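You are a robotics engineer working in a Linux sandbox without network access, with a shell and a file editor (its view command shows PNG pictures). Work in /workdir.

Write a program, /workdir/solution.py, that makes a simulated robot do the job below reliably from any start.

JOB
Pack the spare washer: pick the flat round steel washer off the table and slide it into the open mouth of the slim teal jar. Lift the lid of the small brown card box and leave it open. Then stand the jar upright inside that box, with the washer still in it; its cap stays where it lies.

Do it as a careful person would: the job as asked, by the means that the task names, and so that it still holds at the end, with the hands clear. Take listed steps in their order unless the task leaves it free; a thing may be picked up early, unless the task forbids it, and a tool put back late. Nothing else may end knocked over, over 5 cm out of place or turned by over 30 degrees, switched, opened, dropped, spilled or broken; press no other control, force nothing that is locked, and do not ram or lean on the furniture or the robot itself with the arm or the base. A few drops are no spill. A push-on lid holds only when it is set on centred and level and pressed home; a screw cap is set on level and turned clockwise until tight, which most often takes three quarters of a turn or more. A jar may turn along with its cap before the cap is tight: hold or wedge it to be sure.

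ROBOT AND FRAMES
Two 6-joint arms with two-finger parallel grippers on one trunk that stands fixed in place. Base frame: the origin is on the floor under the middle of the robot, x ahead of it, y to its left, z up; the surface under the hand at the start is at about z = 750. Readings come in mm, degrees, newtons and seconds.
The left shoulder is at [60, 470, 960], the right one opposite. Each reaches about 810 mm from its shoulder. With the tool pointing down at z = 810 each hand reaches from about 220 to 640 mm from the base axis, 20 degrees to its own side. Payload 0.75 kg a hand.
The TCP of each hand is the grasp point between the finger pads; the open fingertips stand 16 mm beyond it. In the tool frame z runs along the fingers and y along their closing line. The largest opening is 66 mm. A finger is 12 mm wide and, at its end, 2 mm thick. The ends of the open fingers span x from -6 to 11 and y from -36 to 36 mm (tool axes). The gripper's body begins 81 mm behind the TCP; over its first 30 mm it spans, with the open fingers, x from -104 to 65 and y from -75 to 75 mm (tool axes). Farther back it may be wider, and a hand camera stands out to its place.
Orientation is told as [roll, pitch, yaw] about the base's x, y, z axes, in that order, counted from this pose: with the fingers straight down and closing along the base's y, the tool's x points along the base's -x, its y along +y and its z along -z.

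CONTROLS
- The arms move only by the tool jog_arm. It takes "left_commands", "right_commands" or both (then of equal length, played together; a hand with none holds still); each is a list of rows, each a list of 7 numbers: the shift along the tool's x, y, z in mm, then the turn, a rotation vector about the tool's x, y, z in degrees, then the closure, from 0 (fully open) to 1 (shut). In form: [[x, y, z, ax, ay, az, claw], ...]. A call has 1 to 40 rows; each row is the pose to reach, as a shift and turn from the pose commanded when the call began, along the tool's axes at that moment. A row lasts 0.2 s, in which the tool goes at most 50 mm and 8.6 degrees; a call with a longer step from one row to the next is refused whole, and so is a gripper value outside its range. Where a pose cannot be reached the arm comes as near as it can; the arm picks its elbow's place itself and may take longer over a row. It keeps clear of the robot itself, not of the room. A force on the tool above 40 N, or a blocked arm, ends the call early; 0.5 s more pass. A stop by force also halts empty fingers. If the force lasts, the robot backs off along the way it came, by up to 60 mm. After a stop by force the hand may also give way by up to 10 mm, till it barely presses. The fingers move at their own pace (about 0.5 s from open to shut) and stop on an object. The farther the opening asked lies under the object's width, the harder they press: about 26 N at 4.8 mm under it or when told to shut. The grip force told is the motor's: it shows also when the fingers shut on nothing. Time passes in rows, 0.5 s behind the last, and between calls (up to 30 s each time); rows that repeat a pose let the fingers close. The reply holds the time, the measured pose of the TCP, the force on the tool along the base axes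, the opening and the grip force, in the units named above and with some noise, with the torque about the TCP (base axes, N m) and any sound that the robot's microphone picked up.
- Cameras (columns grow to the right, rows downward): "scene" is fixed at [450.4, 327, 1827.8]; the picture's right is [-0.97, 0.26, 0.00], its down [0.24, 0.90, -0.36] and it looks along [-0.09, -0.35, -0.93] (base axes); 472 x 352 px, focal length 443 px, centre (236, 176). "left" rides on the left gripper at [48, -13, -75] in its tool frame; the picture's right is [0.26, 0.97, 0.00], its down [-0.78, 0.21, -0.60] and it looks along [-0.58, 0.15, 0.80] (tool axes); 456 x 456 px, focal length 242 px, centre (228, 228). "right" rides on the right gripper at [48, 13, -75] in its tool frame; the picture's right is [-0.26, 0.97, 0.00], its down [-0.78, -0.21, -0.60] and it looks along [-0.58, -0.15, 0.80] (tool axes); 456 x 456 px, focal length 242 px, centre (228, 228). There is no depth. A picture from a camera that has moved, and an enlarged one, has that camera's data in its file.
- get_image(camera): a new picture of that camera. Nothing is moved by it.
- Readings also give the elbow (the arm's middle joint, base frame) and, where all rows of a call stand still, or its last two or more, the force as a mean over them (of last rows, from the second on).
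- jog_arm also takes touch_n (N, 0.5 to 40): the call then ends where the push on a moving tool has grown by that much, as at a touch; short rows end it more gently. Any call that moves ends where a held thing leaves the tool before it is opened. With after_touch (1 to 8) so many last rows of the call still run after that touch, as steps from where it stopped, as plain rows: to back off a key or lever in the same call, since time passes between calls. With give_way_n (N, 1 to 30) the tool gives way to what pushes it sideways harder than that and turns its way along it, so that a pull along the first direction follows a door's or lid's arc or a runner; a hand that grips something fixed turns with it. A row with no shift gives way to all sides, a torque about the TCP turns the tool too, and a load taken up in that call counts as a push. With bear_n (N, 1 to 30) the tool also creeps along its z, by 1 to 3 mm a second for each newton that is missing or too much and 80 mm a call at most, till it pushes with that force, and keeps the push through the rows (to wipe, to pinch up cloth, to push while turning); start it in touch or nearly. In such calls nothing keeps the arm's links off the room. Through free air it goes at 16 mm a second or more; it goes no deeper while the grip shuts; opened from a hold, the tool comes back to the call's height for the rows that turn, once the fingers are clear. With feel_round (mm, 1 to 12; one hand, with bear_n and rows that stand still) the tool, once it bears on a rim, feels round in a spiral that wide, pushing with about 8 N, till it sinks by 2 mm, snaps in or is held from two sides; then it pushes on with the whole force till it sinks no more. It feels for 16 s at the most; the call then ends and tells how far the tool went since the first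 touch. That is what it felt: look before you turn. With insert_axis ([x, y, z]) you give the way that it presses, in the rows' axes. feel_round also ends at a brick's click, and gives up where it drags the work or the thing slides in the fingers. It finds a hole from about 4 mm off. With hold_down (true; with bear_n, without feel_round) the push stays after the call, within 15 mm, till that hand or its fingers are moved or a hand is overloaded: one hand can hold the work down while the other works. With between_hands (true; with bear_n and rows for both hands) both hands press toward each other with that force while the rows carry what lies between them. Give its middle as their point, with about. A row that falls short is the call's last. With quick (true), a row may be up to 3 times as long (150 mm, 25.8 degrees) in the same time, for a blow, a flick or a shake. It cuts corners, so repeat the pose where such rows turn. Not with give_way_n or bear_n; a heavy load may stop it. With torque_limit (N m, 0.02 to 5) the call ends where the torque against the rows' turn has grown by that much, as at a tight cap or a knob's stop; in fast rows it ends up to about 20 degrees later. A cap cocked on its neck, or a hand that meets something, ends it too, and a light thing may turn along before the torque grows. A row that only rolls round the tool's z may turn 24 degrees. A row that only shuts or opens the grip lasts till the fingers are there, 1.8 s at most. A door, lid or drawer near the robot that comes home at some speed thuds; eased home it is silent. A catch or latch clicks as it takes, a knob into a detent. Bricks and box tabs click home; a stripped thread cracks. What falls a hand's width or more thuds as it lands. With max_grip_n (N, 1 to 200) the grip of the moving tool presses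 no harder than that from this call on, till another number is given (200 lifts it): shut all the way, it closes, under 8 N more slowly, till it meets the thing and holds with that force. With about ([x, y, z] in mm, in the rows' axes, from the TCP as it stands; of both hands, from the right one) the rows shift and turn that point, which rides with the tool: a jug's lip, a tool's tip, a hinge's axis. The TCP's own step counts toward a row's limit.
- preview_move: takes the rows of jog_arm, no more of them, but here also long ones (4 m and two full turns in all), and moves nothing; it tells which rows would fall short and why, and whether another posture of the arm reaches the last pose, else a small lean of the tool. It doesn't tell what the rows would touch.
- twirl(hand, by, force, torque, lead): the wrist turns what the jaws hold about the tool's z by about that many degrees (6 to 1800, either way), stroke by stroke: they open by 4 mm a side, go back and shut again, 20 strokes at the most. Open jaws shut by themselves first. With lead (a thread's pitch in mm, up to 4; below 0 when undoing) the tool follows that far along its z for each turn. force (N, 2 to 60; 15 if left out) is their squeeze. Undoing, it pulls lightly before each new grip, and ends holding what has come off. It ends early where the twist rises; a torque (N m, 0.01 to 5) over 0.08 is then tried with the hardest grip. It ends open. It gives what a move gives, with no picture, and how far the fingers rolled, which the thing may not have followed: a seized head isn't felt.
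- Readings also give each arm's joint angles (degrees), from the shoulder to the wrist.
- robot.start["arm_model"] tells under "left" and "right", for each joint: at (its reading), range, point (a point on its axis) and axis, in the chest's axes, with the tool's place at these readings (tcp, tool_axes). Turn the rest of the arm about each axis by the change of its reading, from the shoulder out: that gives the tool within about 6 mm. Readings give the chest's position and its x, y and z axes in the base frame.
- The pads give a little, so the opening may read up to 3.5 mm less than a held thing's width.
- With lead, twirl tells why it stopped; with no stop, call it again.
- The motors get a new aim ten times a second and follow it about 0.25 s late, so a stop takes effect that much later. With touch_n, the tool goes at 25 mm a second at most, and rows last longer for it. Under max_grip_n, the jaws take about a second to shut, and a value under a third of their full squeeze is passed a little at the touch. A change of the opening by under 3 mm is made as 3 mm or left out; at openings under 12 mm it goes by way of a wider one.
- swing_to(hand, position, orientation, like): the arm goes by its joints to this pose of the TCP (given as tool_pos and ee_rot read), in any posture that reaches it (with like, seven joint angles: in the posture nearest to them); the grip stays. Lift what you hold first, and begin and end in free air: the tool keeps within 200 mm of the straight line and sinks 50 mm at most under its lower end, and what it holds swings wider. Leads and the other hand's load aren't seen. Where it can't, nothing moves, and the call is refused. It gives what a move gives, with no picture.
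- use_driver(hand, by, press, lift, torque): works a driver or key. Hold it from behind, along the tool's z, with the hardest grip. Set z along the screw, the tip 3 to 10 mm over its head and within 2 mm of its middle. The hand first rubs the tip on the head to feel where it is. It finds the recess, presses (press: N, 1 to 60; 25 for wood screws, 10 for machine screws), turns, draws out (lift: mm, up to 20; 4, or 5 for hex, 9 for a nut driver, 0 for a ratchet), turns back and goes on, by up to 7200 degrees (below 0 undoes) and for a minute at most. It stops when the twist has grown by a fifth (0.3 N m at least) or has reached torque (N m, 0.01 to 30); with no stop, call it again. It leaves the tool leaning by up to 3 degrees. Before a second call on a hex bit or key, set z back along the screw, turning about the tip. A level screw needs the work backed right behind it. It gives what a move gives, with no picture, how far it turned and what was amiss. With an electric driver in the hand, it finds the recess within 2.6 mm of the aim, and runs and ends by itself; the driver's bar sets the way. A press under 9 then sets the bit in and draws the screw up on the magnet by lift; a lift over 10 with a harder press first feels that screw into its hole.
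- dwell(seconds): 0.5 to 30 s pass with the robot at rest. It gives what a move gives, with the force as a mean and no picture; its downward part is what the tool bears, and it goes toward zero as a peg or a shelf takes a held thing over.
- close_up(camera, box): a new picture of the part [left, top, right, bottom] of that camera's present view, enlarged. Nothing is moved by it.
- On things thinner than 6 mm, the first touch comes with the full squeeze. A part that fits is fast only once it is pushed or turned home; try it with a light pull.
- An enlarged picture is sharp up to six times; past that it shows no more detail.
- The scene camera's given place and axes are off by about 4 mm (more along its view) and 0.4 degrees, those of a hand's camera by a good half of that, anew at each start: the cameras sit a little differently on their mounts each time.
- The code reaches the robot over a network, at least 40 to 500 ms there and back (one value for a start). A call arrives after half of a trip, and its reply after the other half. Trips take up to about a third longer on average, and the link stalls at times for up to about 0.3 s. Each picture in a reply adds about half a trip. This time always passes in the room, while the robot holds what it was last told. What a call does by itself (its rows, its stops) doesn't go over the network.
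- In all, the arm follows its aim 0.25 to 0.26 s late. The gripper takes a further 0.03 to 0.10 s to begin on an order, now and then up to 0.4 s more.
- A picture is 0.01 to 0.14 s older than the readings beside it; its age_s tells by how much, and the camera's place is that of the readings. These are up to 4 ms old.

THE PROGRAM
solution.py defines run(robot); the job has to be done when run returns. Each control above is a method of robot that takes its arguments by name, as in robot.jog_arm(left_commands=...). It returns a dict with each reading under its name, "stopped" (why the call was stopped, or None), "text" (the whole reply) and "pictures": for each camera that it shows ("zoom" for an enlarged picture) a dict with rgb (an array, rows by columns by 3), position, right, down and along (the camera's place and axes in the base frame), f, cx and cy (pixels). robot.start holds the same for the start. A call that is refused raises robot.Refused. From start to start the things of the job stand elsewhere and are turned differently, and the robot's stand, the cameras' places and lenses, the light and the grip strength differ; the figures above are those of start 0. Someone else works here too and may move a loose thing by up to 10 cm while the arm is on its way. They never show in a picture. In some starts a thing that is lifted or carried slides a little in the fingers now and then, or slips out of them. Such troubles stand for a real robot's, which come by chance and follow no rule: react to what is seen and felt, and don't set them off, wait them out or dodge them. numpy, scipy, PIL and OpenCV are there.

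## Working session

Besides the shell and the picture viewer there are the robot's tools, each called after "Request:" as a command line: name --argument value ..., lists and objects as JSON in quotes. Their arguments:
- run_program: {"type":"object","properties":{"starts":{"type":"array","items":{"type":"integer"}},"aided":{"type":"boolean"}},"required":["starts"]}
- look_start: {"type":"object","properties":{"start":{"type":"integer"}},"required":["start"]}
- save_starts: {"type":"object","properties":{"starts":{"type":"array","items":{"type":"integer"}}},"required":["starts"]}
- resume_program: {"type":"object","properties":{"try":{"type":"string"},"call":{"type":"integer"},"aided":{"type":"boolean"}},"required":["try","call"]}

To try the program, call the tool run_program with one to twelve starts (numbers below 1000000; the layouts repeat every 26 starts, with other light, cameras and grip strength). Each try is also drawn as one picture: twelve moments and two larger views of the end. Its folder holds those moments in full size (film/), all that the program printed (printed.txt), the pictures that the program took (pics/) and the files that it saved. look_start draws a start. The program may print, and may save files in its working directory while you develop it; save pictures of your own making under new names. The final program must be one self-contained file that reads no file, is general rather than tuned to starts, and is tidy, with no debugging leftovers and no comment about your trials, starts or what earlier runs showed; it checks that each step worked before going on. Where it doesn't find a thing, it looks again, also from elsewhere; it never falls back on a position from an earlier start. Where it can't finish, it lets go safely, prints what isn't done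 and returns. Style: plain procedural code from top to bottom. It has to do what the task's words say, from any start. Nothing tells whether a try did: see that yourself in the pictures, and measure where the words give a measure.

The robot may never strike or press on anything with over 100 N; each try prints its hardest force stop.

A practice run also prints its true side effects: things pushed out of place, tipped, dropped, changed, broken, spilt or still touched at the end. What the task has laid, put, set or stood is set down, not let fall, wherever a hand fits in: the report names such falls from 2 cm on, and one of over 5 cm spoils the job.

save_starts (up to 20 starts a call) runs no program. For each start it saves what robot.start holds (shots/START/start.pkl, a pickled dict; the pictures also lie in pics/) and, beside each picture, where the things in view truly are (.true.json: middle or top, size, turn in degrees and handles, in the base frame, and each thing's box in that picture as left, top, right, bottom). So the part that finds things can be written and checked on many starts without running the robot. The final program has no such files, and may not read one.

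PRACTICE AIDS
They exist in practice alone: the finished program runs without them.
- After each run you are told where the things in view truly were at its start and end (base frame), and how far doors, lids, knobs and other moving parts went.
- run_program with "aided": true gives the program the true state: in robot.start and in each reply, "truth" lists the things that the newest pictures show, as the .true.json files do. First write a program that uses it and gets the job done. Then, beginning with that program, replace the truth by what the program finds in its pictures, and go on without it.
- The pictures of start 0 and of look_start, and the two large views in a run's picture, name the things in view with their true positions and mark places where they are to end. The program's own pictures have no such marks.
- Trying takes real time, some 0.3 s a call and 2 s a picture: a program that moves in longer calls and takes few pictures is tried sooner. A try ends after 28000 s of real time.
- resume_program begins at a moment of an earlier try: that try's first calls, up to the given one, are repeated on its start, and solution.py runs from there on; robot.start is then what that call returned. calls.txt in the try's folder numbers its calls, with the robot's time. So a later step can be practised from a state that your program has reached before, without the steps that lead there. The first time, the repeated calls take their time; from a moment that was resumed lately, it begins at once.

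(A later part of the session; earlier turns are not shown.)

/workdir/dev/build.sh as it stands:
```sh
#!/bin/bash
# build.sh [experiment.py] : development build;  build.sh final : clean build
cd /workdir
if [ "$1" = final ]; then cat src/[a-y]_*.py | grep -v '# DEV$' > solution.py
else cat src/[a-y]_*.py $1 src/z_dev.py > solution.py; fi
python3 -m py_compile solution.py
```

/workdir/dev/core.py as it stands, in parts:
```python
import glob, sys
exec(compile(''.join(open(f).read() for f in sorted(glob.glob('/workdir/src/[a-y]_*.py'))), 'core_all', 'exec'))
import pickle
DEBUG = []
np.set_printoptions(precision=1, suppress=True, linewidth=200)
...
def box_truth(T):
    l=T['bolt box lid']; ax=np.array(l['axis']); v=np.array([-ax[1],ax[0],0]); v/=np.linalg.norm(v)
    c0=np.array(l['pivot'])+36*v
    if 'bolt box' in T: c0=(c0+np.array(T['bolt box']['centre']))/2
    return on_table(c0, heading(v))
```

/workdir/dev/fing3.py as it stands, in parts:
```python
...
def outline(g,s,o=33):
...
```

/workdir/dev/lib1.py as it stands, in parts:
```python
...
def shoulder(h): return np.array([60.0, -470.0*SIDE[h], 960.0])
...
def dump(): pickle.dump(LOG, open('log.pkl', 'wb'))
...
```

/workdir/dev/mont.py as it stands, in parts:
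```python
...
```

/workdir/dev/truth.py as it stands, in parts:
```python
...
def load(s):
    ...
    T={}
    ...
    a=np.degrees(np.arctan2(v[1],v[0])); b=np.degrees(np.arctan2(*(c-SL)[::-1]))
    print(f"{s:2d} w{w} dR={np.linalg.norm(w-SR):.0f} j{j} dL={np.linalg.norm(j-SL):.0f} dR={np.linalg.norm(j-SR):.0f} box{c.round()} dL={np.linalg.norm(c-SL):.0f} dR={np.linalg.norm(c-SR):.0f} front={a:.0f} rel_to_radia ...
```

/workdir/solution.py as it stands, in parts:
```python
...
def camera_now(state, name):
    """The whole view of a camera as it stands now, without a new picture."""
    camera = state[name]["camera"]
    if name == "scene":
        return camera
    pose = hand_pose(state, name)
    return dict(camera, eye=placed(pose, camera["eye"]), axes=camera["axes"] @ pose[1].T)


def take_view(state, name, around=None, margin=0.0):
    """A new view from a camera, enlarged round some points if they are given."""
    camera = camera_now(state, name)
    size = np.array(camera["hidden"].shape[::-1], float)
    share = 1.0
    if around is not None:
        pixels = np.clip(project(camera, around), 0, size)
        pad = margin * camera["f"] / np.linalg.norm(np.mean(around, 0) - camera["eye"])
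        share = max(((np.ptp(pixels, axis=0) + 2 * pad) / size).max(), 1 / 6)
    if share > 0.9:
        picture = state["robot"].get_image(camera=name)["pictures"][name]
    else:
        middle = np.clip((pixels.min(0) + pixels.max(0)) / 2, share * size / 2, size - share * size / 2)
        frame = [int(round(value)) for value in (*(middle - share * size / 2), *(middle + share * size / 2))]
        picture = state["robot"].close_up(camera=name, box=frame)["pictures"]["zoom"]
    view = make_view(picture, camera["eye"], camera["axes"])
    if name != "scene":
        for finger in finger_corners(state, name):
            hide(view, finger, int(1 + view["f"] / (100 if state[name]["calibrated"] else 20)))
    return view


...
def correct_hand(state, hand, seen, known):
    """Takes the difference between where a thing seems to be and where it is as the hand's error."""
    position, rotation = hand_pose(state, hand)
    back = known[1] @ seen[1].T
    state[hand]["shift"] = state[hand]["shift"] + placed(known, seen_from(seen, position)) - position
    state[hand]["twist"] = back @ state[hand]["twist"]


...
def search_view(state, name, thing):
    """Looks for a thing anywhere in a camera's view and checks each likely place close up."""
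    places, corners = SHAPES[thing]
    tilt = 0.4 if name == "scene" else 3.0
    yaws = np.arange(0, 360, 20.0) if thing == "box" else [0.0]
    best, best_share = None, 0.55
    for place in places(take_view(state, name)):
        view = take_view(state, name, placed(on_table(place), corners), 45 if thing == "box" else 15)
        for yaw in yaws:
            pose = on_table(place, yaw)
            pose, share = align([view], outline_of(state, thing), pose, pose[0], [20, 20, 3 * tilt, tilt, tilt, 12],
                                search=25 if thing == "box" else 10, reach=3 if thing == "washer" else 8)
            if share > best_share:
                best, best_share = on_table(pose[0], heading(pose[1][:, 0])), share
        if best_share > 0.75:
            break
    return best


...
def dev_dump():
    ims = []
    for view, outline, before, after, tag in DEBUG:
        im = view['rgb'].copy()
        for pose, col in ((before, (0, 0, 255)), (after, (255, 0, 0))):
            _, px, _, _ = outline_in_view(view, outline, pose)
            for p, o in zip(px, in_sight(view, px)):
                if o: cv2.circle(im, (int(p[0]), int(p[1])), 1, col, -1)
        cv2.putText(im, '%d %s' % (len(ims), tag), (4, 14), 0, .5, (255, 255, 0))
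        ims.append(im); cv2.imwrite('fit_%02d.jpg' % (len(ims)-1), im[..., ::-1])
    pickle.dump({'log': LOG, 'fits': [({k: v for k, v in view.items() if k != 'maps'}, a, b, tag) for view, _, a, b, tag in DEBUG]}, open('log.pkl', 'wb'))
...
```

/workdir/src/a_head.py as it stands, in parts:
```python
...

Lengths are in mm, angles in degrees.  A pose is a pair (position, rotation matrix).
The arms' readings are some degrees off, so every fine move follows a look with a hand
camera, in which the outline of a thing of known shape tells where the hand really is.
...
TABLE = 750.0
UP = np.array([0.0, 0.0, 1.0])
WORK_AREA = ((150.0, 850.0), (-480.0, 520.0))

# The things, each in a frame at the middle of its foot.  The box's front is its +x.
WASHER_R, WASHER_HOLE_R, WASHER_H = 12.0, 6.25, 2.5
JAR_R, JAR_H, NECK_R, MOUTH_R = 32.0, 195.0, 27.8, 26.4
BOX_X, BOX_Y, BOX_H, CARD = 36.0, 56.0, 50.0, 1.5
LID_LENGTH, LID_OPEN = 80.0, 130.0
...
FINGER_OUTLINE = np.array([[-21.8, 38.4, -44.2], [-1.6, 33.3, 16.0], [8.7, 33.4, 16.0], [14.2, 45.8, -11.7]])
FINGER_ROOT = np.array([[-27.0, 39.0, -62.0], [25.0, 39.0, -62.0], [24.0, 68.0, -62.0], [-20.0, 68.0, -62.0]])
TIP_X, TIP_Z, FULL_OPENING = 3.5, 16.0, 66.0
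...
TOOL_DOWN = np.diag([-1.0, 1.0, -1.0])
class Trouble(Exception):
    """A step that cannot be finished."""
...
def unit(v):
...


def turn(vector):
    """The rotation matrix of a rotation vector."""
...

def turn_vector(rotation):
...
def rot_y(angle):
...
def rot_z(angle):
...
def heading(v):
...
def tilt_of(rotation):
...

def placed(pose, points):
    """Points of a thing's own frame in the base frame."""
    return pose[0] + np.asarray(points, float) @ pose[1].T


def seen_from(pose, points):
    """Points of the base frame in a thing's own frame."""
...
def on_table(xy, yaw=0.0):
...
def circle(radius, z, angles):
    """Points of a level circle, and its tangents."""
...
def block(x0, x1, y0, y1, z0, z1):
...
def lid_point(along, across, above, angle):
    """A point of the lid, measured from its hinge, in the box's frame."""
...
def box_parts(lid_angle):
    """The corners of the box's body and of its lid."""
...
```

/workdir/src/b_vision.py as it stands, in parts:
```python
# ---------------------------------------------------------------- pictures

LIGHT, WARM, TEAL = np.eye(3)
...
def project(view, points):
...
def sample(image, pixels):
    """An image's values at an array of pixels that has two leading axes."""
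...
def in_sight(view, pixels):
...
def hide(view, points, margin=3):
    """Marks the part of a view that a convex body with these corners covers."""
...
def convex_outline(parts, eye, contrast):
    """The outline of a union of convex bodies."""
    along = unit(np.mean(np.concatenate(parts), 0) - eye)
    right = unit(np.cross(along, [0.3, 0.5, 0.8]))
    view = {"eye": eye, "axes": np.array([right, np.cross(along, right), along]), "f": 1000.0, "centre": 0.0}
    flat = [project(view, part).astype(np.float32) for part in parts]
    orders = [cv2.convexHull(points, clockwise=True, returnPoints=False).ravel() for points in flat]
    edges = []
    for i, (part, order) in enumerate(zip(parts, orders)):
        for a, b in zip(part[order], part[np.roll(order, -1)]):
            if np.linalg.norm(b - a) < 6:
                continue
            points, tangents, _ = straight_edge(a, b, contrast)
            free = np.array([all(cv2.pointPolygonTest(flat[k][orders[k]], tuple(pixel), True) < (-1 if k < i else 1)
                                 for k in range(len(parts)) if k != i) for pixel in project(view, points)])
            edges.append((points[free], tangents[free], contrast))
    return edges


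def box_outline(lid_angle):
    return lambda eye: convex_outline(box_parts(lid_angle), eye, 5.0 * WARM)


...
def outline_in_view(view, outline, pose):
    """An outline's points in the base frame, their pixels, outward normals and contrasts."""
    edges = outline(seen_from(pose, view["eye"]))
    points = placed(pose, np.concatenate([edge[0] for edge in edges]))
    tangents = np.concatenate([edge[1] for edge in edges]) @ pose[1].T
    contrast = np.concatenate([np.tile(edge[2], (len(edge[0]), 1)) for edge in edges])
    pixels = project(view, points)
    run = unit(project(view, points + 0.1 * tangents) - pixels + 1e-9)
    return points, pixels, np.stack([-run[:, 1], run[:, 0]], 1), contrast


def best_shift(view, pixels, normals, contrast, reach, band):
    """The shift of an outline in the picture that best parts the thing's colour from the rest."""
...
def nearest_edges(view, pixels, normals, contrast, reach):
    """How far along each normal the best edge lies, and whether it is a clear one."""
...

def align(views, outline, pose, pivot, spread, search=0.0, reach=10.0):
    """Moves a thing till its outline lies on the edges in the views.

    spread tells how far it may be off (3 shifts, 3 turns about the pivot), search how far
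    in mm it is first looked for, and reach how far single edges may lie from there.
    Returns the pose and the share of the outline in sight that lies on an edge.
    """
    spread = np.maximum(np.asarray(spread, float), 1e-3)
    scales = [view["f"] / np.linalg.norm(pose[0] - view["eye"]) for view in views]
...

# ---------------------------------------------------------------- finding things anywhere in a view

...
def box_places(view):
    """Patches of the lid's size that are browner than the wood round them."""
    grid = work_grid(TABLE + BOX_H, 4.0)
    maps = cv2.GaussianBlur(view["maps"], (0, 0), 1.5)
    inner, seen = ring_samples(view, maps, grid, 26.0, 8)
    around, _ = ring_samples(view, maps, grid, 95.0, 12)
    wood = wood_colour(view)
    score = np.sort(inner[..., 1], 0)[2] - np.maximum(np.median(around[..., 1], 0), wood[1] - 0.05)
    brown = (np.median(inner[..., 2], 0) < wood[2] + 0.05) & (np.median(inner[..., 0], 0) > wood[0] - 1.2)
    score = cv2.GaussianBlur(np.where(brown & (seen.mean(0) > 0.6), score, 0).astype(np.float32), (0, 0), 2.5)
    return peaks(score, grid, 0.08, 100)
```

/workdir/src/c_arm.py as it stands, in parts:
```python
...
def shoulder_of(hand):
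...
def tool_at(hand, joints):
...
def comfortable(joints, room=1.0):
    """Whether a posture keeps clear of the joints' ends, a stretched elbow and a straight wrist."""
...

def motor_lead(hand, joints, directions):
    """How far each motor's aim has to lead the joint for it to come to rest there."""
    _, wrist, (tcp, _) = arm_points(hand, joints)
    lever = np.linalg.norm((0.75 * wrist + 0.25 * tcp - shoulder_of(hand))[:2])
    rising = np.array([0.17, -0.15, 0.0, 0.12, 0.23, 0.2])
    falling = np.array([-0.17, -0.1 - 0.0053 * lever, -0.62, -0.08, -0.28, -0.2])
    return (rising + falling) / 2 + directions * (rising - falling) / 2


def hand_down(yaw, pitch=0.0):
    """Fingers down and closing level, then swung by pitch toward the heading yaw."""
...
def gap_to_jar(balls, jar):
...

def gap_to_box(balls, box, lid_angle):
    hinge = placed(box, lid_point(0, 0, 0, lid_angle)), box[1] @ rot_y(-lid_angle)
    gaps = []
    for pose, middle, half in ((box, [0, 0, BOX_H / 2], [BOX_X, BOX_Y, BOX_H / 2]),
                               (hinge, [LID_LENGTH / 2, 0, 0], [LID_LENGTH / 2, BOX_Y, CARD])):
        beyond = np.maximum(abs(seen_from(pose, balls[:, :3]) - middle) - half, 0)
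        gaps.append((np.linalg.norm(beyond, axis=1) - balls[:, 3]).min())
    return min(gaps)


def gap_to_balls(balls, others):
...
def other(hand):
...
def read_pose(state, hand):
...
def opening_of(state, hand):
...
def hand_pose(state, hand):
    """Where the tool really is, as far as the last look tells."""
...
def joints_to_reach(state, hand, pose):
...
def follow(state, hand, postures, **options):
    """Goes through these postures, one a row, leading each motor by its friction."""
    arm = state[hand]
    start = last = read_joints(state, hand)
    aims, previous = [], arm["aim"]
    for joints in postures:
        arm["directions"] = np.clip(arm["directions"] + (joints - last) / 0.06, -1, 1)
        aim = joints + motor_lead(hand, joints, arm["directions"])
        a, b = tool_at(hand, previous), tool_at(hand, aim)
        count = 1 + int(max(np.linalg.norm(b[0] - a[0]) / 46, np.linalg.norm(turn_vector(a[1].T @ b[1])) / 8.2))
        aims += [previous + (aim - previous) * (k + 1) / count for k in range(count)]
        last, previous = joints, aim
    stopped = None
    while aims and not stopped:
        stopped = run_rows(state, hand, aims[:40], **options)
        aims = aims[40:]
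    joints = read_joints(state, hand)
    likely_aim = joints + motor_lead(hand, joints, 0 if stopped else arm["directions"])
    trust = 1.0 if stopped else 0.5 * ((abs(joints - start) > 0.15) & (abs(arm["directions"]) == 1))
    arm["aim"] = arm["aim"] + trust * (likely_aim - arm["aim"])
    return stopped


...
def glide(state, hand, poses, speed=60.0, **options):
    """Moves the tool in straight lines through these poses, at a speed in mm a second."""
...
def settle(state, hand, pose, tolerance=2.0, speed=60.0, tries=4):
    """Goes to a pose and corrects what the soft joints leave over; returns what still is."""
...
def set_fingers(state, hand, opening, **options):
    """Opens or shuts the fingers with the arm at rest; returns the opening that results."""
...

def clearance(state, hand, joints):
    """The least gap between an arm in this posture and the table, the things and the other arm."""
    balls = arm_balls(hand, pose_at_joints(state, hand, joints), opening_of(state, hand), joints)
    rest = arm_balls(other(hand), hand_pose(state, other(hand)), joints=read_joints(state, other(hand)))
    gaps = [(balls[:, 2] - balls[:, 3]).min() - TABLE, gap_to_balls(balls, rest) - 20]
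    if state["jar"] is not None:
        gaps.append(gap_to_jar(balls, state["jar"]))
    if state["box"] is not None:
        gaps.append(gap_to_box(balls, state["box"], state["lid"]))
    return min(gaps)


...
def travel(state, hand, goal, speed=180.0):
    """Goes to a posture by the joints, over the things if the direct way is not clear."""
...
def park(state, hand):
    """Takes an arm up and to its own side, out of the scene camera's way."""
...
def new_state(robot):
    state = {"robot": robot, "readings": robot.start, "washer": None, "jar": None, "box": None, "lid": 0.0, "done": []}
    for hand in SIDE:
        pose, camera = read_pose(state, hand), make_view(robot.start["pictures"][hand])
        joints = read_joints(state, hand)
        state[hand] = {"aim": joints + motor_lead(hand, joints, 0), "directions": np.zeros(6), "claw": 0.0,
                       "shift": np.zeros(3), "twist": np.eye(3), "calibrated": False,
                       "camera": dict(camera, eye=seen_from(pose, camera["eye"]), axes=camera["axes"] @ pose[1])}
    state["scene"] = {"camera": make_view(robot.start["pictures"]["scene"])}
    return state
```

View /workdir/dev/m1.png

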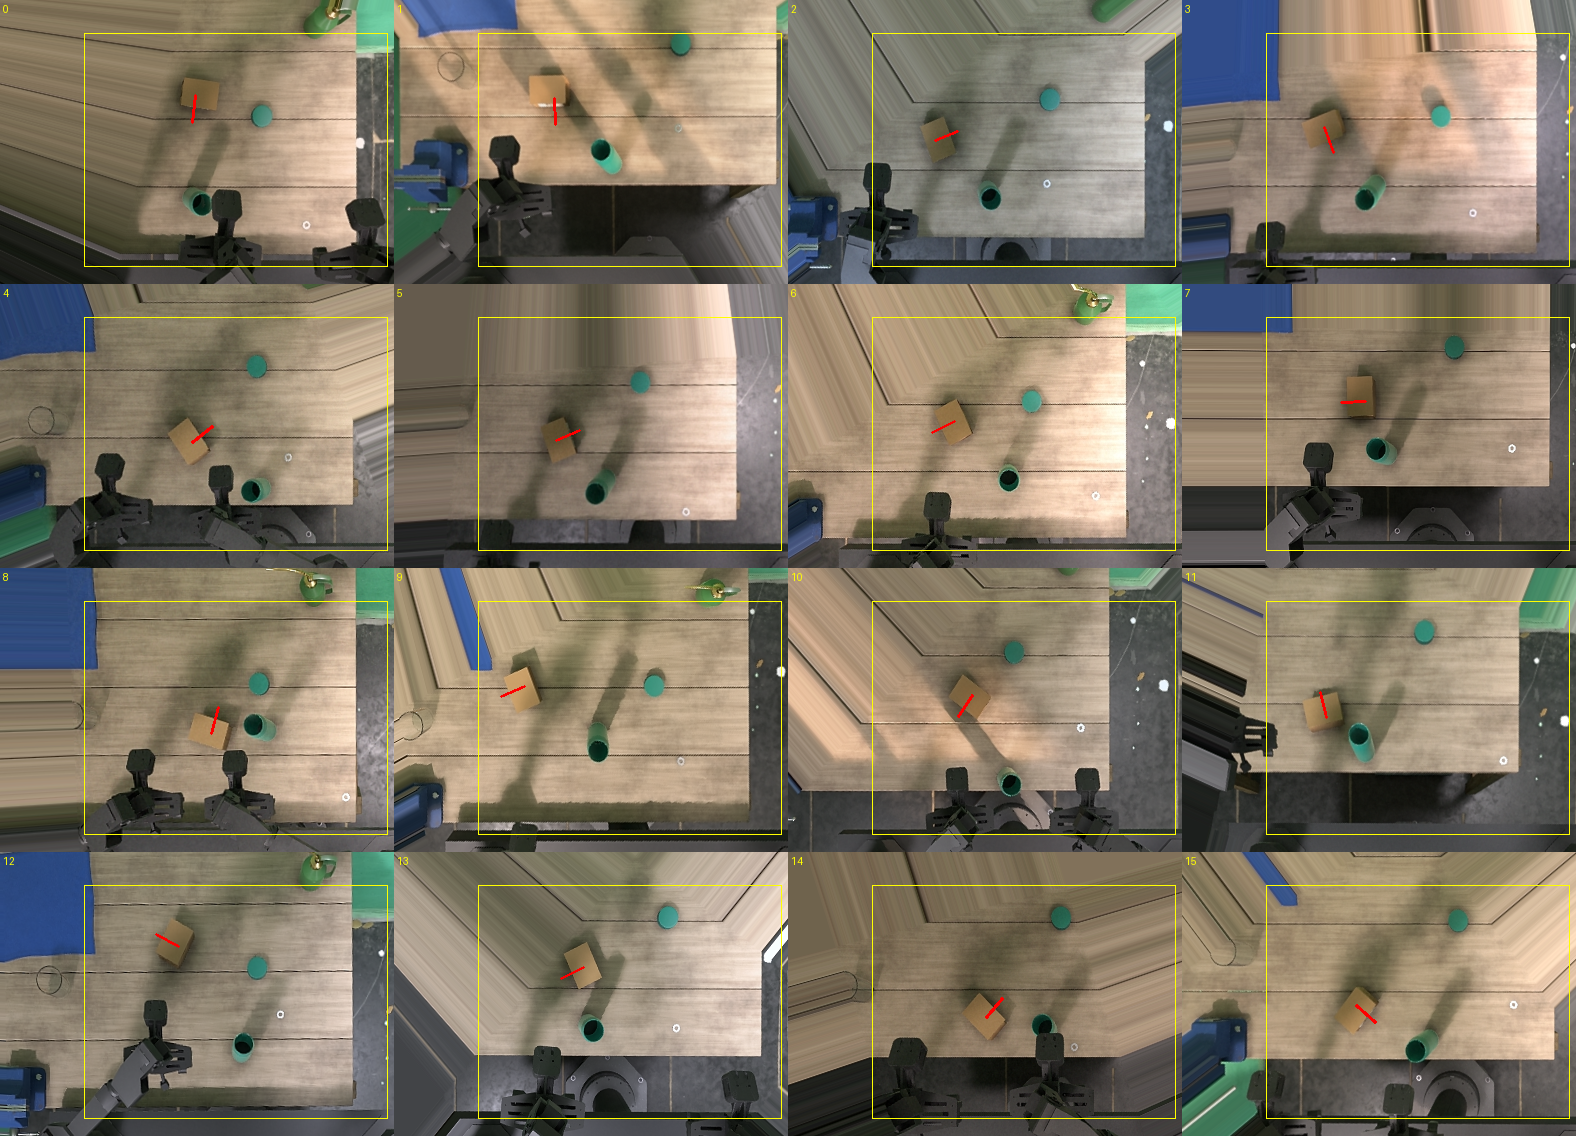

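```bash
cd /workdir && python3 - <<'E'
p='src/a_head.py'; s=open(p).read()
s=s.replace('''def placed(pose, points):''','''def frame_along(direction):
    """Some rotation whose z axis has this direction."""
    across = unit(np.cross([0.3, 0.5, 0.8], direction))
    return np.stack([across, np.cross(unit(direction), across), unit(direction)], 1)


def placed(pose, points):''')
open(p,'w').write(s)
p='src/b_vision.py'; s=open(p).read()
s=s.replace('''    along = unit(np.mean(np.concatenate(parts), 0) - eye)
    right = unit(np.cross(along, [0.3, 0.5, 0.8]))
    view = {"eye": eye, "axes": np.array([right, np.cross(along, right), along]), "f": 1000.0, "centre": 0.0}
''','''    view = {"eye": eye, "axes": frame_along(np.mean(np.concatenate(parts), 0) - eye).T, "f": 1000.0, "centre": 0.0}
''')
open(p,'w').write(s)
p='src/c_arm.py'; s=open(p).read()
s=s.replace('''    gaps = [(balls[:, 2] - balls[:, 3]).min() - TABLE, gap_to_balls(balls, rest) - 20]
''','''    ground = TABLE + CLUTTER_H * (balls[:, 1] + balls[:, 3] > WORK_AREA[1][1])
    gaps = [(balls[:, 2] - balls[:, 3] - ground).min(), gap_to_balls(balls, rest) - 20]
''')
s=s.replace('''def motor_lead(''','''def strain(joints):
    """How far a posture is from an easy one."""
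    return np.linalg.norm((joints - [0.0, 0.0, 90.0, 0.0, 60.0, 0.0]) * [0.2, 0.0, 0.5, 1.0, 0.5, 0.7])


def motor_lead(''')
open(p,'w').write(s)
p='src/a_head.py'; s=open(p).read()
s=s.replace('''WORK_AREA = ((150.0, 850.0), (-480.0, 520.0))
''','''WORK_AREA = ((150.0, 850.0), (-480.0, 520.0))
CLUTTER_H = 120.0  # the height kept free for what stands to the left of the work area
''')
open(p,'w').write(s)
E
cat > src/f_lid.py <<'E'


# ---------------------------------------------------------------- the lid

def hook_path(box, lid_angle, azimuth, lean, side):
    """Poses in which one open finger hooks under the lid's overhang and swings the lid up.

    The hand leans back from the box toward the azimuth, which is counted from the front.
    The point of the finger that meets the lid follows the lid's arc, so the box is not dragged.
    Returns the poses: two to look from, the entry, then those along the arc.
    """
    leaning = rot_z(azimuth) @ rot_y(lean)
    z, y = -leaning[:, 2], side * leaning[:, 0]
    rotation = np.stack([np.cross(y, z), y, z], 1)
    face = np.array([[x + widening * back, side * (33.3 + 0.085 * back), TIP_Z - back]
                     for x, widening in ((-1.6, -0.34), (8.7, 0.2)) for back in np.arange(40.0)]) @ rotation.T
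    tip = (face[0] + face[40]) / 2
    at_corner = abs(azimuth) > 40
    face = face - tip + [0, at_corner * np.sign(azimuth) * (BOX_Y - 12), 0]
    face = face[abs(face[:, 1]) < BOX_Y + 1]
    hooked = face[0] * 0 + [BOX_X + 1.0 - face[:, 0].min(), at_corner * np.sign(azimuth) * (BOX_Y - 12), 0]
    face[:, 0] += hooked[0]
    under = face[face[:, 0] < LID_LENGTH - BOX_X]
    contact = under[np.argmax(under[:, 2])]
    to_tip = hooked - contact
    tip_touches = heading([-to_tip[0], -to_tip[2]])
    first = max(lid_angle - 10, -4.0)
    tips = [lid_point(contact[0] + BOX_X, contact[1], 0, angle) + rot_y(-max(0, angle - tip_touches)) @ to_tip
            for angle in np.linspace(first, LID_OPEN - 8 - 4 * at_corner, 14)]
    entry = tips[0] + [14, 0, 0]
    tips = [entry + [5, 0, 110], entry + [5, 0, 35], entry] + tips + [tips[-1] + [15, 0, 0] - 30 * z]
    return [(placed(box, point - tip), box[1] @ rotation) for point in tips]


def plan_hook(state):
    """The hand and the path for the lid that come most from its front and keep clear."""
    options = [(abs(azimuth) + 1.5 * abs(lean - 42) + 40 * (hand == "right") + 5 * side, hand, azimuth, lean, side)
               for hand in SIDE for azimuth in (0, -20, 20, -40, 40, -60, 60, -75, 75, -90, 90)
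               for lean in range(30 if abs(azimuth) > 40 else 24, 67, 6) for side in (-1, 1)]
    without_box = dict(state, box=None)
    for room in (1.0, 0.4):
        for _, hand, azimuth, lean, side in sorted(options):
            path = hook_path(state["box"], state["lid"], azimuth, lean, side)
            postures = [joints_to_reach(state, hand, pose) for pose in path[2:4] + path[-2:]]
            if not all(comfortable(joints, room) for joints in postures):
                continue
            postures = [joints_to_reach(state, hand, pose) for pose in path]
            if (all(comfortable(joints, room) for joints in postures) and abs(np.diff(postures, axis=0)).max() < 60
                    and min(clearance(without_box, hand, joints) for joints in postures) > 15 * room):
                print("hook", hand, azimuth, lean, side, room, postures[2], postures[-2])  # DEV
                return hand, path
    raise Trouble("no hand can reach under the lid")
E
cd dev && cat > t_hook.py <<'E'
from core import *
from truth import load
import time
def mk(s):
    d,T=load(s)
    class R: start=d
    st=new_state(R); st['box']=box_truth(T); st['jar']=on_table(T['teal ribbed jar']['centre']); st['washer']=on_table(T['washer']['centre'])
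    rd=dict(d); st['readings']=rd
    for h in SIDE:
        q=np.array([0.0, -20.0, 90.0, 0.0, 95.0, 0.0]); p,R_=tool_at(h,q)
        rd[h+'_tool_pos']=p; rd[h+'_ee_rot']=Rotation.from_matrix(R_@TOOL_DOWN).as_euler('xyz',degrees=True); rd[h+'_joint angles']=np.insert(q,2,0)
    return st
if __name__=='__main__':
  for s in range(26):
    st=mk(s); t=time.time()
    print(s,end=' ')
    try: plan_hook(st)
    except Trouble as e: print(e)
    if time.time()-t>1: print('   slow',time.time()-t)
E
python3 t_hook.py
```

```text
0 hook left -40 60 1 0.4 [ 22.4  44.7  88.6 115.4  24.  -40.7] [19.2 66.1 29.4 44.  36.2 37. ]
1 hook left 0 42 -1 1.0 [ 26.1  39.2  88.6 -54.   22.2 -17.2] [ 20.5  58.5  36.  -19.6  47.3 -60. ]
2 hook left 0 24 -1 1.0 [ 26.6  56.3  49.9 -15.9  91.9  49.8] [ 16.9  32.3  80.3 -18.8  83.1  43. ]
3 hook left 0 42 -1 1.0 [ 30.3  29.8 107.3 -69.3  33.6  17.9] [ 19.1  35.3  80.  -43.3  38.4 -22. ]
4 hook left -75 36 -1 1.0 [ 52.4  59.4  47.2 -35.1  84.3  20.5] [ 52.   28.6  91.2 -36.7  73.4  28. ]
5 hook left 0 30 -1 1.0 [ 34.8  57.6  48.3 -16.5  99.3  56.9] [ 26.5  30.8  84.  -19.7  88.4  52.3]
6 hook left 0 42 1 1.0 [  8.9  30.6 105.6  66.7  36.6 -18.5] [20.8 35.3 79.9 44.6 40.6 18.4]
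7 hook left 0 42 1 1.0 [11.  52.6 61.9 46.6 64.2 -8.6] [23.  58.7 35.7 40.3 70.8 15.5]
8 hook left 75 42 1 1.0 [ 24.6  61.2  45.3  42.   82.5 -16.3] [ 26.7  30.   90.6  44.9  70.9 -24.9]
9 hook left 0 24 1 1.0 [-0.3 40.8 80.3 28.2 53.1  5.4] [11.5 46.8 53.9 21.7 67.1 26.9]
10 hook left 0 30 -1 1.0 [  27.2   33.9   94.9   10.8   21.8 -107.1] [ 29.   52.5  44.1   3.9  53.6 -97.8]
11 hook left 0 24 -1 1.0 [ 12.3  52.7  57.   10.1  92.1 114. ] [ 19.   25.8  91.6  12.6  83.4 118.6]
12 hook left 60 36 -1 1.0 [  11.1   51.9   61.7   36.5   46.3 -158. ] [  23.8   41.    68.1   28.7   43.6 -140.5]
13 hook left 0 42 1 1.0 [16.3 43.  81.1 53.8 38.7  2.7] [25.5 58.4 36.3 31.5 55.1 39. ]
14 no hand can reach under the lid
15 hook left 0 42 -1 1.0 [ 49.7  43.6  79.7 -43.6  72.3  30.5] [ 35.4  35.2  80.1 -45.6  69.2  15.2]
16 hook left 0 42 -1 1.0 [ 34.2  25.6 115.5 -69.7  38.8  28.5] [ 20.   27.   94.8 -51.4  39.   -7. ]
17 hook left 20 54 1 1.0 [  7.5  45.   83.5  86.7  23.7 -14.9] [17.1 57.3 43.4 32.6 31.1 49.2]
18 hook left 0 48 1 1.0 [11.7 40.8 88.3 72.1 28.  -6.7] [19.1 56.1 43.2 33.4 41.8 43.1]
19 hook left -60 36 1 1.0 [50.1 35.8 93.6 19.1 15.8 64.4] [40.1 44.1 62.3 17.  40.3 61.5]
20 hook left -20 54 1 0.4 [ 23.9  41.9  90.   90.1  28.3 -23.1] [27.3 62.1 34.1 40.4 42.1 37.2]
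21 hook left 0 42 1 1.0 [33.6 42.7 81.6 53.5 47.4 -7.1] [44.8 50.8 50.9 39.  55.7 23. ]
22 hook left 0 24 1 1.0 [ 60.3  42.9  76.3 -27.   52.  166.6] [ 49.6  54.3  39.5 -19.4  71.5 144.6]
23 hook left 0 42 1 1.0 [  51.4   46.2   74.7  -42.8   74.6 -150.7] [  37.5   37.4   76.   -44.9   71.3 -165.4]
24 hook left 0 36 -1 1.0 [  16.9   36.1   92.4   30.2   19.1 -132.2] [  20.3   55.4   40.     9.9   49.7 -106.9]
25 hook left 0 42 -1 1.0 [ 49.9  23.8 119.2 -71.3  38.9  31.6] [ 34.9  24.3  99.3 -53.3  38.1  -4.2]
```

```bash
cd /workdir/dev && cat > t2.py <<'E'
from t_hook import *
st=mk(14)
for az,lean in ((90,30),(90,42),(75,30),(-90,30)):
  for side in (-1,1):
    path=hook_path(st['box'],0,az,lean,side)
    print(az,lean,side)
    for k in (0,1,2,3,-2,-1):
        q=joints_to_reach(st,'left',path[k]); print('  ',k,seen_from(st['box'],placed(path[k],[3.5,side*33.3,16])),q,comfortable(q),q is not None and round(clearance(dict(st,box=None),'left',q)))
E
python3 t2.py
```

```text
90 30 -1
   0 [ 68.4  44.  136.8] None False False
   1 [68.4 44.  61.8] [ 28.1  63.1  32.1  28.9  92.8 164.5] False 59
   2 [63.4 44.  26.8] [ 27.9  63.3  38.5  28.9  87.1 161.2] False 24
   3 [49.4 44.  26.8] [ 27.6  58.6  47.8  29.   83.2 158.6] True 24
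   -2 [-57.7  44.   96.3] [ 24.1  31.   86.1  29.3  75.5 150.5] True 93
   -1 [-42.7  59.  122.3] [ 23.   32.4  78.3  28.4  81.6 152.8] True 119
90 30 1
   0 [ 65.4  44.  136.8] None False False
   1 [65.4 44.  61.8] [ 28.1  65.4  27.6  29.   94.7 -14.4] False 59
   2 [60.4 44.  26.8] [ 28.   64.9  35.2  28.9  88.5 -17.9] False 24
   3 [46.4 44.  26.8] [ 27.7  59.8  45.4  29.   84.2 -20.7] True 24
   -2 [-60.6  44.   96.4] [ 24.3  31.6  84.9  29.2  75.9 -29.1] True 93
   -1 [-45.6  59.  122.4] [ 23.2  33.1  77.   28.4  82.1 -26.8] True 119
90 42 -1
   0 [ 66.7  44.  143.2] None False False
   1 [66.7 44.  68.2] [ 24.3  71.4  18.2  40.5 102.6 166.1] False 64
   2 [61.7 44.  33.2] [ 24.1  69.4  28.9  39.6  96.1 160.3] False 29
   3 [47.7 44.  33.2] [ 23.7  63.4  41.1  39.2  91.6 156.1] False 29
   -2 [-59.4  44.  102.8] [ 19.5  34.5  82.8  38.1  84.  145. ] True 98
   -1 [-44.4  64.1 125.1] [ 18.1  36.7  74.1  37.4  89.9 148. ] True 121
90 42 1
   0 [ 64.4  44.  143.2] None False False
   1 [64.4 44.  68.2] None False False
   2 [59.4 44.  33.2] [ 24.3  72.8  22.2  39.9  98.6 -17.4] False 29
   3 [45.4 44.  33.2] [ 23.8  65.1  37.6  39.3  92.9 -22.7] False 29
   -2 [-61.7  44.  102.8] [ 19.7  35.3  81.4  38.2  84.3 -34.4] True 98
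   -1 [-46.7  64.1 125.1] [ 18.3  37.6  72.6  37.5  90.3 -31.5] True 121
75 30 -1
   0 [ 64.   44.  140.1] None False False
   1 [64.  44.  65.1] None False False
   2 [59.  44.  30.1] [ 28.5  72.1  20.1  26.4 102.2 152.9] False 27
   3 [45.  44.  30.1] [ 28.1  63.7  37.1  25.8  94.7 148.8] False 27
   -2 [-62.1  44.   99.6] [ 24.9  33.3  81.3  24.9  83.5 140.1] True 96
   -1 [-43.2  58.5 125.6] [ 24.   35.7  71.7  24.5  90.4 142.3] True 122
75 30 1
   0 [ 61.7  44.  139.3] None False False
   1 [61.7 44.  64.3] None False False
   2 [56.7 44.  29.3] None False False
   3 [42.7 44.  29.3] [ 28.4  65.5  33.6  25.9  96.1 -30.2] False 26
   -2 [-62.4  44.   99.7] [ 25.4  34.3  79.5  25.1  84.1 -39.2] True 97
   -1 [-43.5  58.5 125.7] [ 24.5  36.9  69.6  24.6  91.1 -36.9] True 123
-90 30 -1
   0 [ 65.4 -44.  136.8] [ 52.2  57.7  28.4 -29.9  98.    6. ] False 13
   1 [ 65.4 -44.   61.8] [ 52.2  59.3  39.6 -29.6  86.8  12.4] True -1
   2 [ 60.4 -44.   26.8] [ 52.2  60.2  44.7 -29.9  81.7  15.4] True 2
   3 [ 46.4 -44.   26.8] [ 52.5  56.1  52.8 -30.2  78.3  17.7] True 10
   -2 [-60.6 -44.   96.4] [ 54.7  29.   89.6 -31.2  71.   24.6] True 66
   -1 [-45.6 -59.  122.4] [ 56.1  29.9  82.5 -30.   77.   22.4] True 55
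-90 30 1
   0 [ 68.4 -44.  136.8] [  52.2   55.5   32.7  -29.8   96.2 -172.9] False 15
   1 [ 68.4 -44.   61.8] [  52.2   57.8   42.5  -29.7   85.6 -166.8] True 1
   2 [ 63.4 -44.   26.8] [  52.3   58.9   47.2  -30.    80.6 -163.9] True 4
   3 [ 49.4 -44.   26.8] [  52.5   55.1   54.9  -30.3   77.4 -161.7] True 13
   -2 [-57.7 -44.   96.3] [  54.8   28.3   90.8  -31.3   70.6 -155. ] True 93
   -1 [-42.7 -59.  122.3] [  56.2   29.2   83.7  -30.    76.6 -157.2] True 89
```

```bash
cd /workdir && python3 - <<'E'
p='src/b_vision.py'; s=open(p).read()
s=s.replace('''def box_outline(lid_angle):
    return lambda eye: convex_outline(box_parts(lid_angle), eye, 5.0 * WARM)
''','''def box_outline(eye, lid_angle):
    return convex_outline(box_parts(lid_angle), eye, 5.0 * WARM)
''')
s=s.replace('''    edges = outline(seen_from(pose, view["eye"]))
''','''    edges = outline(seen_from(pose, view["eye"]), *pose[2:])
''')
a=s.index('def align('); b=s.index('# ---------------------------------------------------------------- finding things')
s=s[:a]+'''def lid_swing(box, points):
    """How far these points of a box move when its lid opens by a degree."""
    from_hinge = seen_from(box, points) - [-BOX_X, 0, BOX_H]
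    return np.radians(np.cross([0, -1, 0], from_hinge) * (from_hinge[:, 2:] > 0.01)) @ box[1].T


def align(views, outline, pose, pivot, spread, search=0.0, reach=10.0):
    """Moves a thing till its outline lies on the edges in the views.

    A box's pose has the lid's angle as a third item.  spread tells how far the pose may be
    off (3 shifts, 3 turns about the pivot, the lid), search how far in mm the thing is first
    looked for, and reach how far single edges may lie from there.
    Returns the pose and the share of the outline in sight that lies on an edge.
    """
    spread = np.maximum(np.append(spread, 0.0)[:7], 1e-3)
    scales = [view["f"] / np.linalg.norm(pose[0] - view["eye"]) for view in views]
    change, fitted, share = np.zeros(7), pose, 0.0
    stages = [reach * 0.6 ** k for k in range(12) if reach * 0.6 ** k > 1.8 / max(scales)] + [0.0, 0.0]
    for stage in ([None] if search else []) + stages:
        lines, misses, windows, clear, visible = [], [], [], [], []
        for view, scale in zip(views, scales):
            points, pixels, normals, contrast = outline_in_view(view, outline, fitted)
            window = max(2.5, (reach if stage is None else stage) * scale)
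            if stage is None:
                miss = normals @ best_shift(view, pixels, normals, contrast, search * scale, max(1.5, window / 2))
                good = np.ones(len(miss), bool)
            else:
                miss, good = nearest_edges(view, pixels, normals, contrast, window)
                good &= in_sight(view, pixels)
            slope = np.stack([((project(view, points + 0.01 * axis) - pixels) * normals).sum(1) * 100
                              for axis in np.eye(3)], 1)
            lines.append(np.column_stack([slope, np.radians(np.cross(points - pivot - change[:3], slope)),
                                          (lid_swing(fitted, points) * slope).sum(1)]))
            misses.append(miss)
            windows.append(np.full(len(miss), window))
            clear.append(good)
            visible.append(in_sight(view, pixels))
        lines, misses, windows, clear, visible = map(np.concatenate, (lines, misses, windows, clear, visible))
        step = np.zeros(7)
        for softness in (1.0, 0.5, 0.3, 0.2, 0.2):
            weights = clear / ((softness * windows) ** 2 + (misses - lines @ step) ** 2) / 8
            step = np.linalg.solve((lines.T * weights) @ lines + np.diag(spread ** -2),
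                                   (lines.T * weights) @ misses - change / spread ** 2)
        change += step
        rotation = turn(change[3:6])
        fitted = (pivot + change[:3] + rotation @ (pose[0] - pivot), rotation @ pose[1],
                  *[lid_angle + change[6] for lid_angle in pose[2:]])
        share = (clear & (abs(misses - lines @ step) < 1.3)).sum() / max(visible.sum(), 0.4 * len(visible))
    return fitted, share


'''+s[b:]
s=s.replace("(np.median(inner[..., 0], 0) > wood[0] - 1.2)","(np.median(inner[..., 0], 0) > wood[0] - 1.8)")
open(p,'w').write(s)

p='src/c_arm.py'; s=open(p).read()
s=s.replace('''def gap_to_box(balls, box, lid_angle):
    hinge = placed(box, lid_point(0, 0, 0, lid_angle)), box[1] @ rot_y(-lid_angle)''','''def gap_to_box(balls, box):
    hinge = placed(box, [-BOX_X, 0, BOX_H]), box[1] @ rot_y(-box[2])''')
s=s.replace('gap_to_box(balls, state["box"], state["lid"])','gap_to_box(balls, state["box"])')
s=s.replace('''"box": None, "lid": 0.0, "done": []}''','''"box": None, "grip": None}''')
open(p,'w').write(s)
p='src/a_head.py'; s=open(p).read()
s=s.replace('''Lengths are in mm, angles in degrees.  A pose is a pair (position, rotation matrix).
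''','''Lengths are in mm, angles in degrees.  A pose is a pair (position, rotation matrix);
that of the box has the lid's angle as a third item.
''')
open(p,'w').write(s)
E
cat > src/d_look.py <<'E'


# ---------------------------------------------------------------- looking

OUTLINES = {"washer": washer_outline, "jar": jar_outline, "box": box_outline}
FINDERS = {"washer": washer_places, "jar": jar_places, "box": box_places}


def corners_of(thing, pose):
    """Points of the base frame whose hull covers a thing."""
    if thing == "box":
        return placed(pose, np.concatenate(box_parts(pose[2])))
    radius, height = (JAR_R, JAR_H) if thing == "jar" else (WASHER_R, WASHER_H)
    return placed(pose, np.concatenate([circle(radius, z, np.arange(0, 360, 20.0))[0] for z in (0.0, height)]))


def camera_now(state, name):
    """The whole view of a camera as it stands now, without a new picture."""
    camera = state[name]["camera"]
    if name == "scene":
        return camera
    pose = hand_pose(state, name)
    return dict(camera, eye=placed(pose, camera["eye"]), axes=camera["axes"] @ pose[1].T)


def finger_corners(state, hand):
    corners = np.vstack([FINGER_OUTLINE, FINGER_ROOT]) - [0, (FULL_OPENING - opening_of(state, hand)) / 2, 0]
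    return [placed(hand_pose(state, hand), corners * [1, side, 1]) for side in (-1, 1)]


def take_view(state, name, around=None, margin=0.0):
    """A new view from a camera, enlarged round some points if they are given."""
    camera = camera_now(state, name)
    size = np.array(camera["hidden"].shape[::-1], float)
    share = 1.0
    if around is not None:
        pixels = np.clip(project(camera, around), 0, size)
        pad = margin * camera["f"] / np.linalg.norm(np.mean(around, 0) - camera["eye"])
        share = max(((np.ptp(pixels, axis=0) + 2 * pad) / size).max(), 1 / 6)
    if share > 0.9:
        picture = state["robot"].get_image(camera=name)["pictures"][name]
    else:
        middle = np.clip((pixels.min(0) + pixels.max(0)) / 2, share * size / 2, size - share * size / 2)
        frame = [int(round(value)) for value in (*(middle - share * size / 2), *(middle + share * size / 2))]
        picture = state["robot"].close_up(camera=name, box=frame)["pictures"]["zoom"]
    view = make_view(picture, camera["eye"], camera["axes"])
    if name != "scene":
        for finger in finger_corners(state, name):
            hide(view, finger, int(1 + view["f"] / (100 if state[name]["calibrated"] else 20)))
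    return view


def calibrate_camera(state, hand):
    """Finds a hand camera's true mount from the outline of the open fingers."""
    arm = state[hand]
    if arm["calibrated"] or opening_of(state, hand) < FULL_OPENING - 1:
        return
    camera = arm["camera"]
    view = make_view(state["robot"].get_image(camera=hand)["pictures"][hand], camera["eye"], camera["axes"])
    fingers, share = align([view], finger_outline, (np.zeros(3), np.eye(3)), camera["eye"],
                           [3, 3, 3, 0.25, 0.25, 0.25], search=7, reach=3)
    if share > 0.85:
        arm["camera"] = dict(camera, eye=seen_from(fingers, camera["eye"]), axes=camera["axes"] @ fingers[1])
        arm["calibrated"] = True


def carried_over(pose, old, new):
    """A pose after the move that takes the pose old to the pose new."""
    return placed(new, seen_from(old, pose[0])), new[1] @ old[1].T @ pose[1], *pose[2:]


def correct_hand(state, hand, thing, seen):
    """Takes the difference between where a thing seems to be and where it is as the hand's error.

    What is too much for that is put down to the thing: it has been moved.
    """
    position, rotation = read_pose(state, hand)
    known, arm = state[thing], state[hand]
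    true = carried_over(hand_pose(state, hand), seen, known)
    yaw = turn_vector(true[1] @ rotation.T)[2]
    moved = known[0], rot_z(np.clip(yaw, -7, 7) - yaw) @ known[1]
    shift = (carried_over(true, known, moved)[0] - position) * [1, 1, 0]
    moved = moved[0] - shift * max(0.0, 1 - 22 / max(np.linalg.norm(shift), 1)), moved[1], *seen[2:]
    true = carried_over(true, known, moved)
    arm["shift"], arm["twist"], state[thing] = true[0] - position, true[1] @ rotation.T, moved


def fix_on(state, hand, thing, first=False):
    """Corrects the hand's pose from a close view of a thing; returns that view."""
    calibrate_camera(state, hand)
    known, tcp = state[thing], hand_pose(state, hand)[0]
    doubt = (22 + 0.1 * np.linalg.norm(known[0] - tcp)) if first else 10.0
    view = take_view(state, hand, corners_of(thing, known), doubt)
    tilt = 3.0 if first else 1.5
    spread = [doubt / 2] * 3 + [tilt, tilt, tilt * (thing == "box"), 2.0 * (thing == "box" and known[2] > 0)]
    seen, share = align([view], OUTLINES[thing], known, tcp, spread, search=doubt, reach=3 if thing == "washer" else 8)
    note(view, thing, known, seen, share, "fix " + hand)  # DEV
    if share < 0.6:
        raise Trouble("the %s is not where it was seen" % thing)
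    correct_hand(state, hand, thing, seen)
    return view


def settle_on(state, hand, thing, pose, tolerance=2.0, speed=60.0):
    """Goes to a pose beside a thing and corrects it till a look confirms it."""
    start = state[thing]
    for _ in range(3):
        settle(state, hand, carried_over(pose, start, state[thing]), tolerance, speed)
        fix_on(state, hand, thing)
        miss = np.linalg.norm(hand_pose(state, hand)[0] - carried_over(pose, start, state[thing])[0])
        if miss < tolerance + 0.7:
            break
    if miss > tolerance + 4 or np.linalg.norm(state[thing][0] - start[0]) > 3:
        raise Trouble("the %s hand does not get to its place at the %s" % (hand, thing))


def go_to_look(state, hands, eyes, target, level=False):
    """Takes the camera of one of the hands to one of the eyes, which come as (cost, place).

    Returns that hand.  The target is then seen just ahead of the fingers.
    """
    options = []
    for hand in hands:
        camera = state[hand]["camera"]
        sight = frame_along(camera["axes"][2] + [0, 0, 2])
        for cost, eye in eyes:
            for spin in range(0, 360, 20):
                rotation = frame_along(target - eye) @ rot_z(spin) @ sight.T
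                if level and (abs(rotation[2, 1]) > 0.25 or rotation[2, 0] > 0):
                    continue
                joints = joints_to_reach(state, hand, (eye - rotation @ camera["eye"], rotation))
                if comfortable(joints):
                    options.append((cost + strain(joints) / 4 + 100 * hands.index(hand), hand, joints))
    for _, hand, joints in sorted(options, key=lambda option: option[0]):
        if clearance(state, hand, joints) > 35:
            travel(state, hand, joints)
            return hand
    raise Trouble("no camera can get a view")


def eye_at(target, azimuth, elevation, distance):
    return target + rot_z(azimuth) @ rot_y(-elevation) @ [distance, 0, 0]


# ---------------------------------------------------------------- searching

def search_view(state, name, thing, least=0.6):
    """Looks for a thing anywhere in a camera's view and checks each likely place close up."""
    tilt = 0.4 if name == "scene" else 3.0
    lid = [] if thing != "box" else [state["box"][2] if state["box"] else 0.0]
    best, best_share = None, least
    for place in FINDERS[thing](take_view(state, name)):
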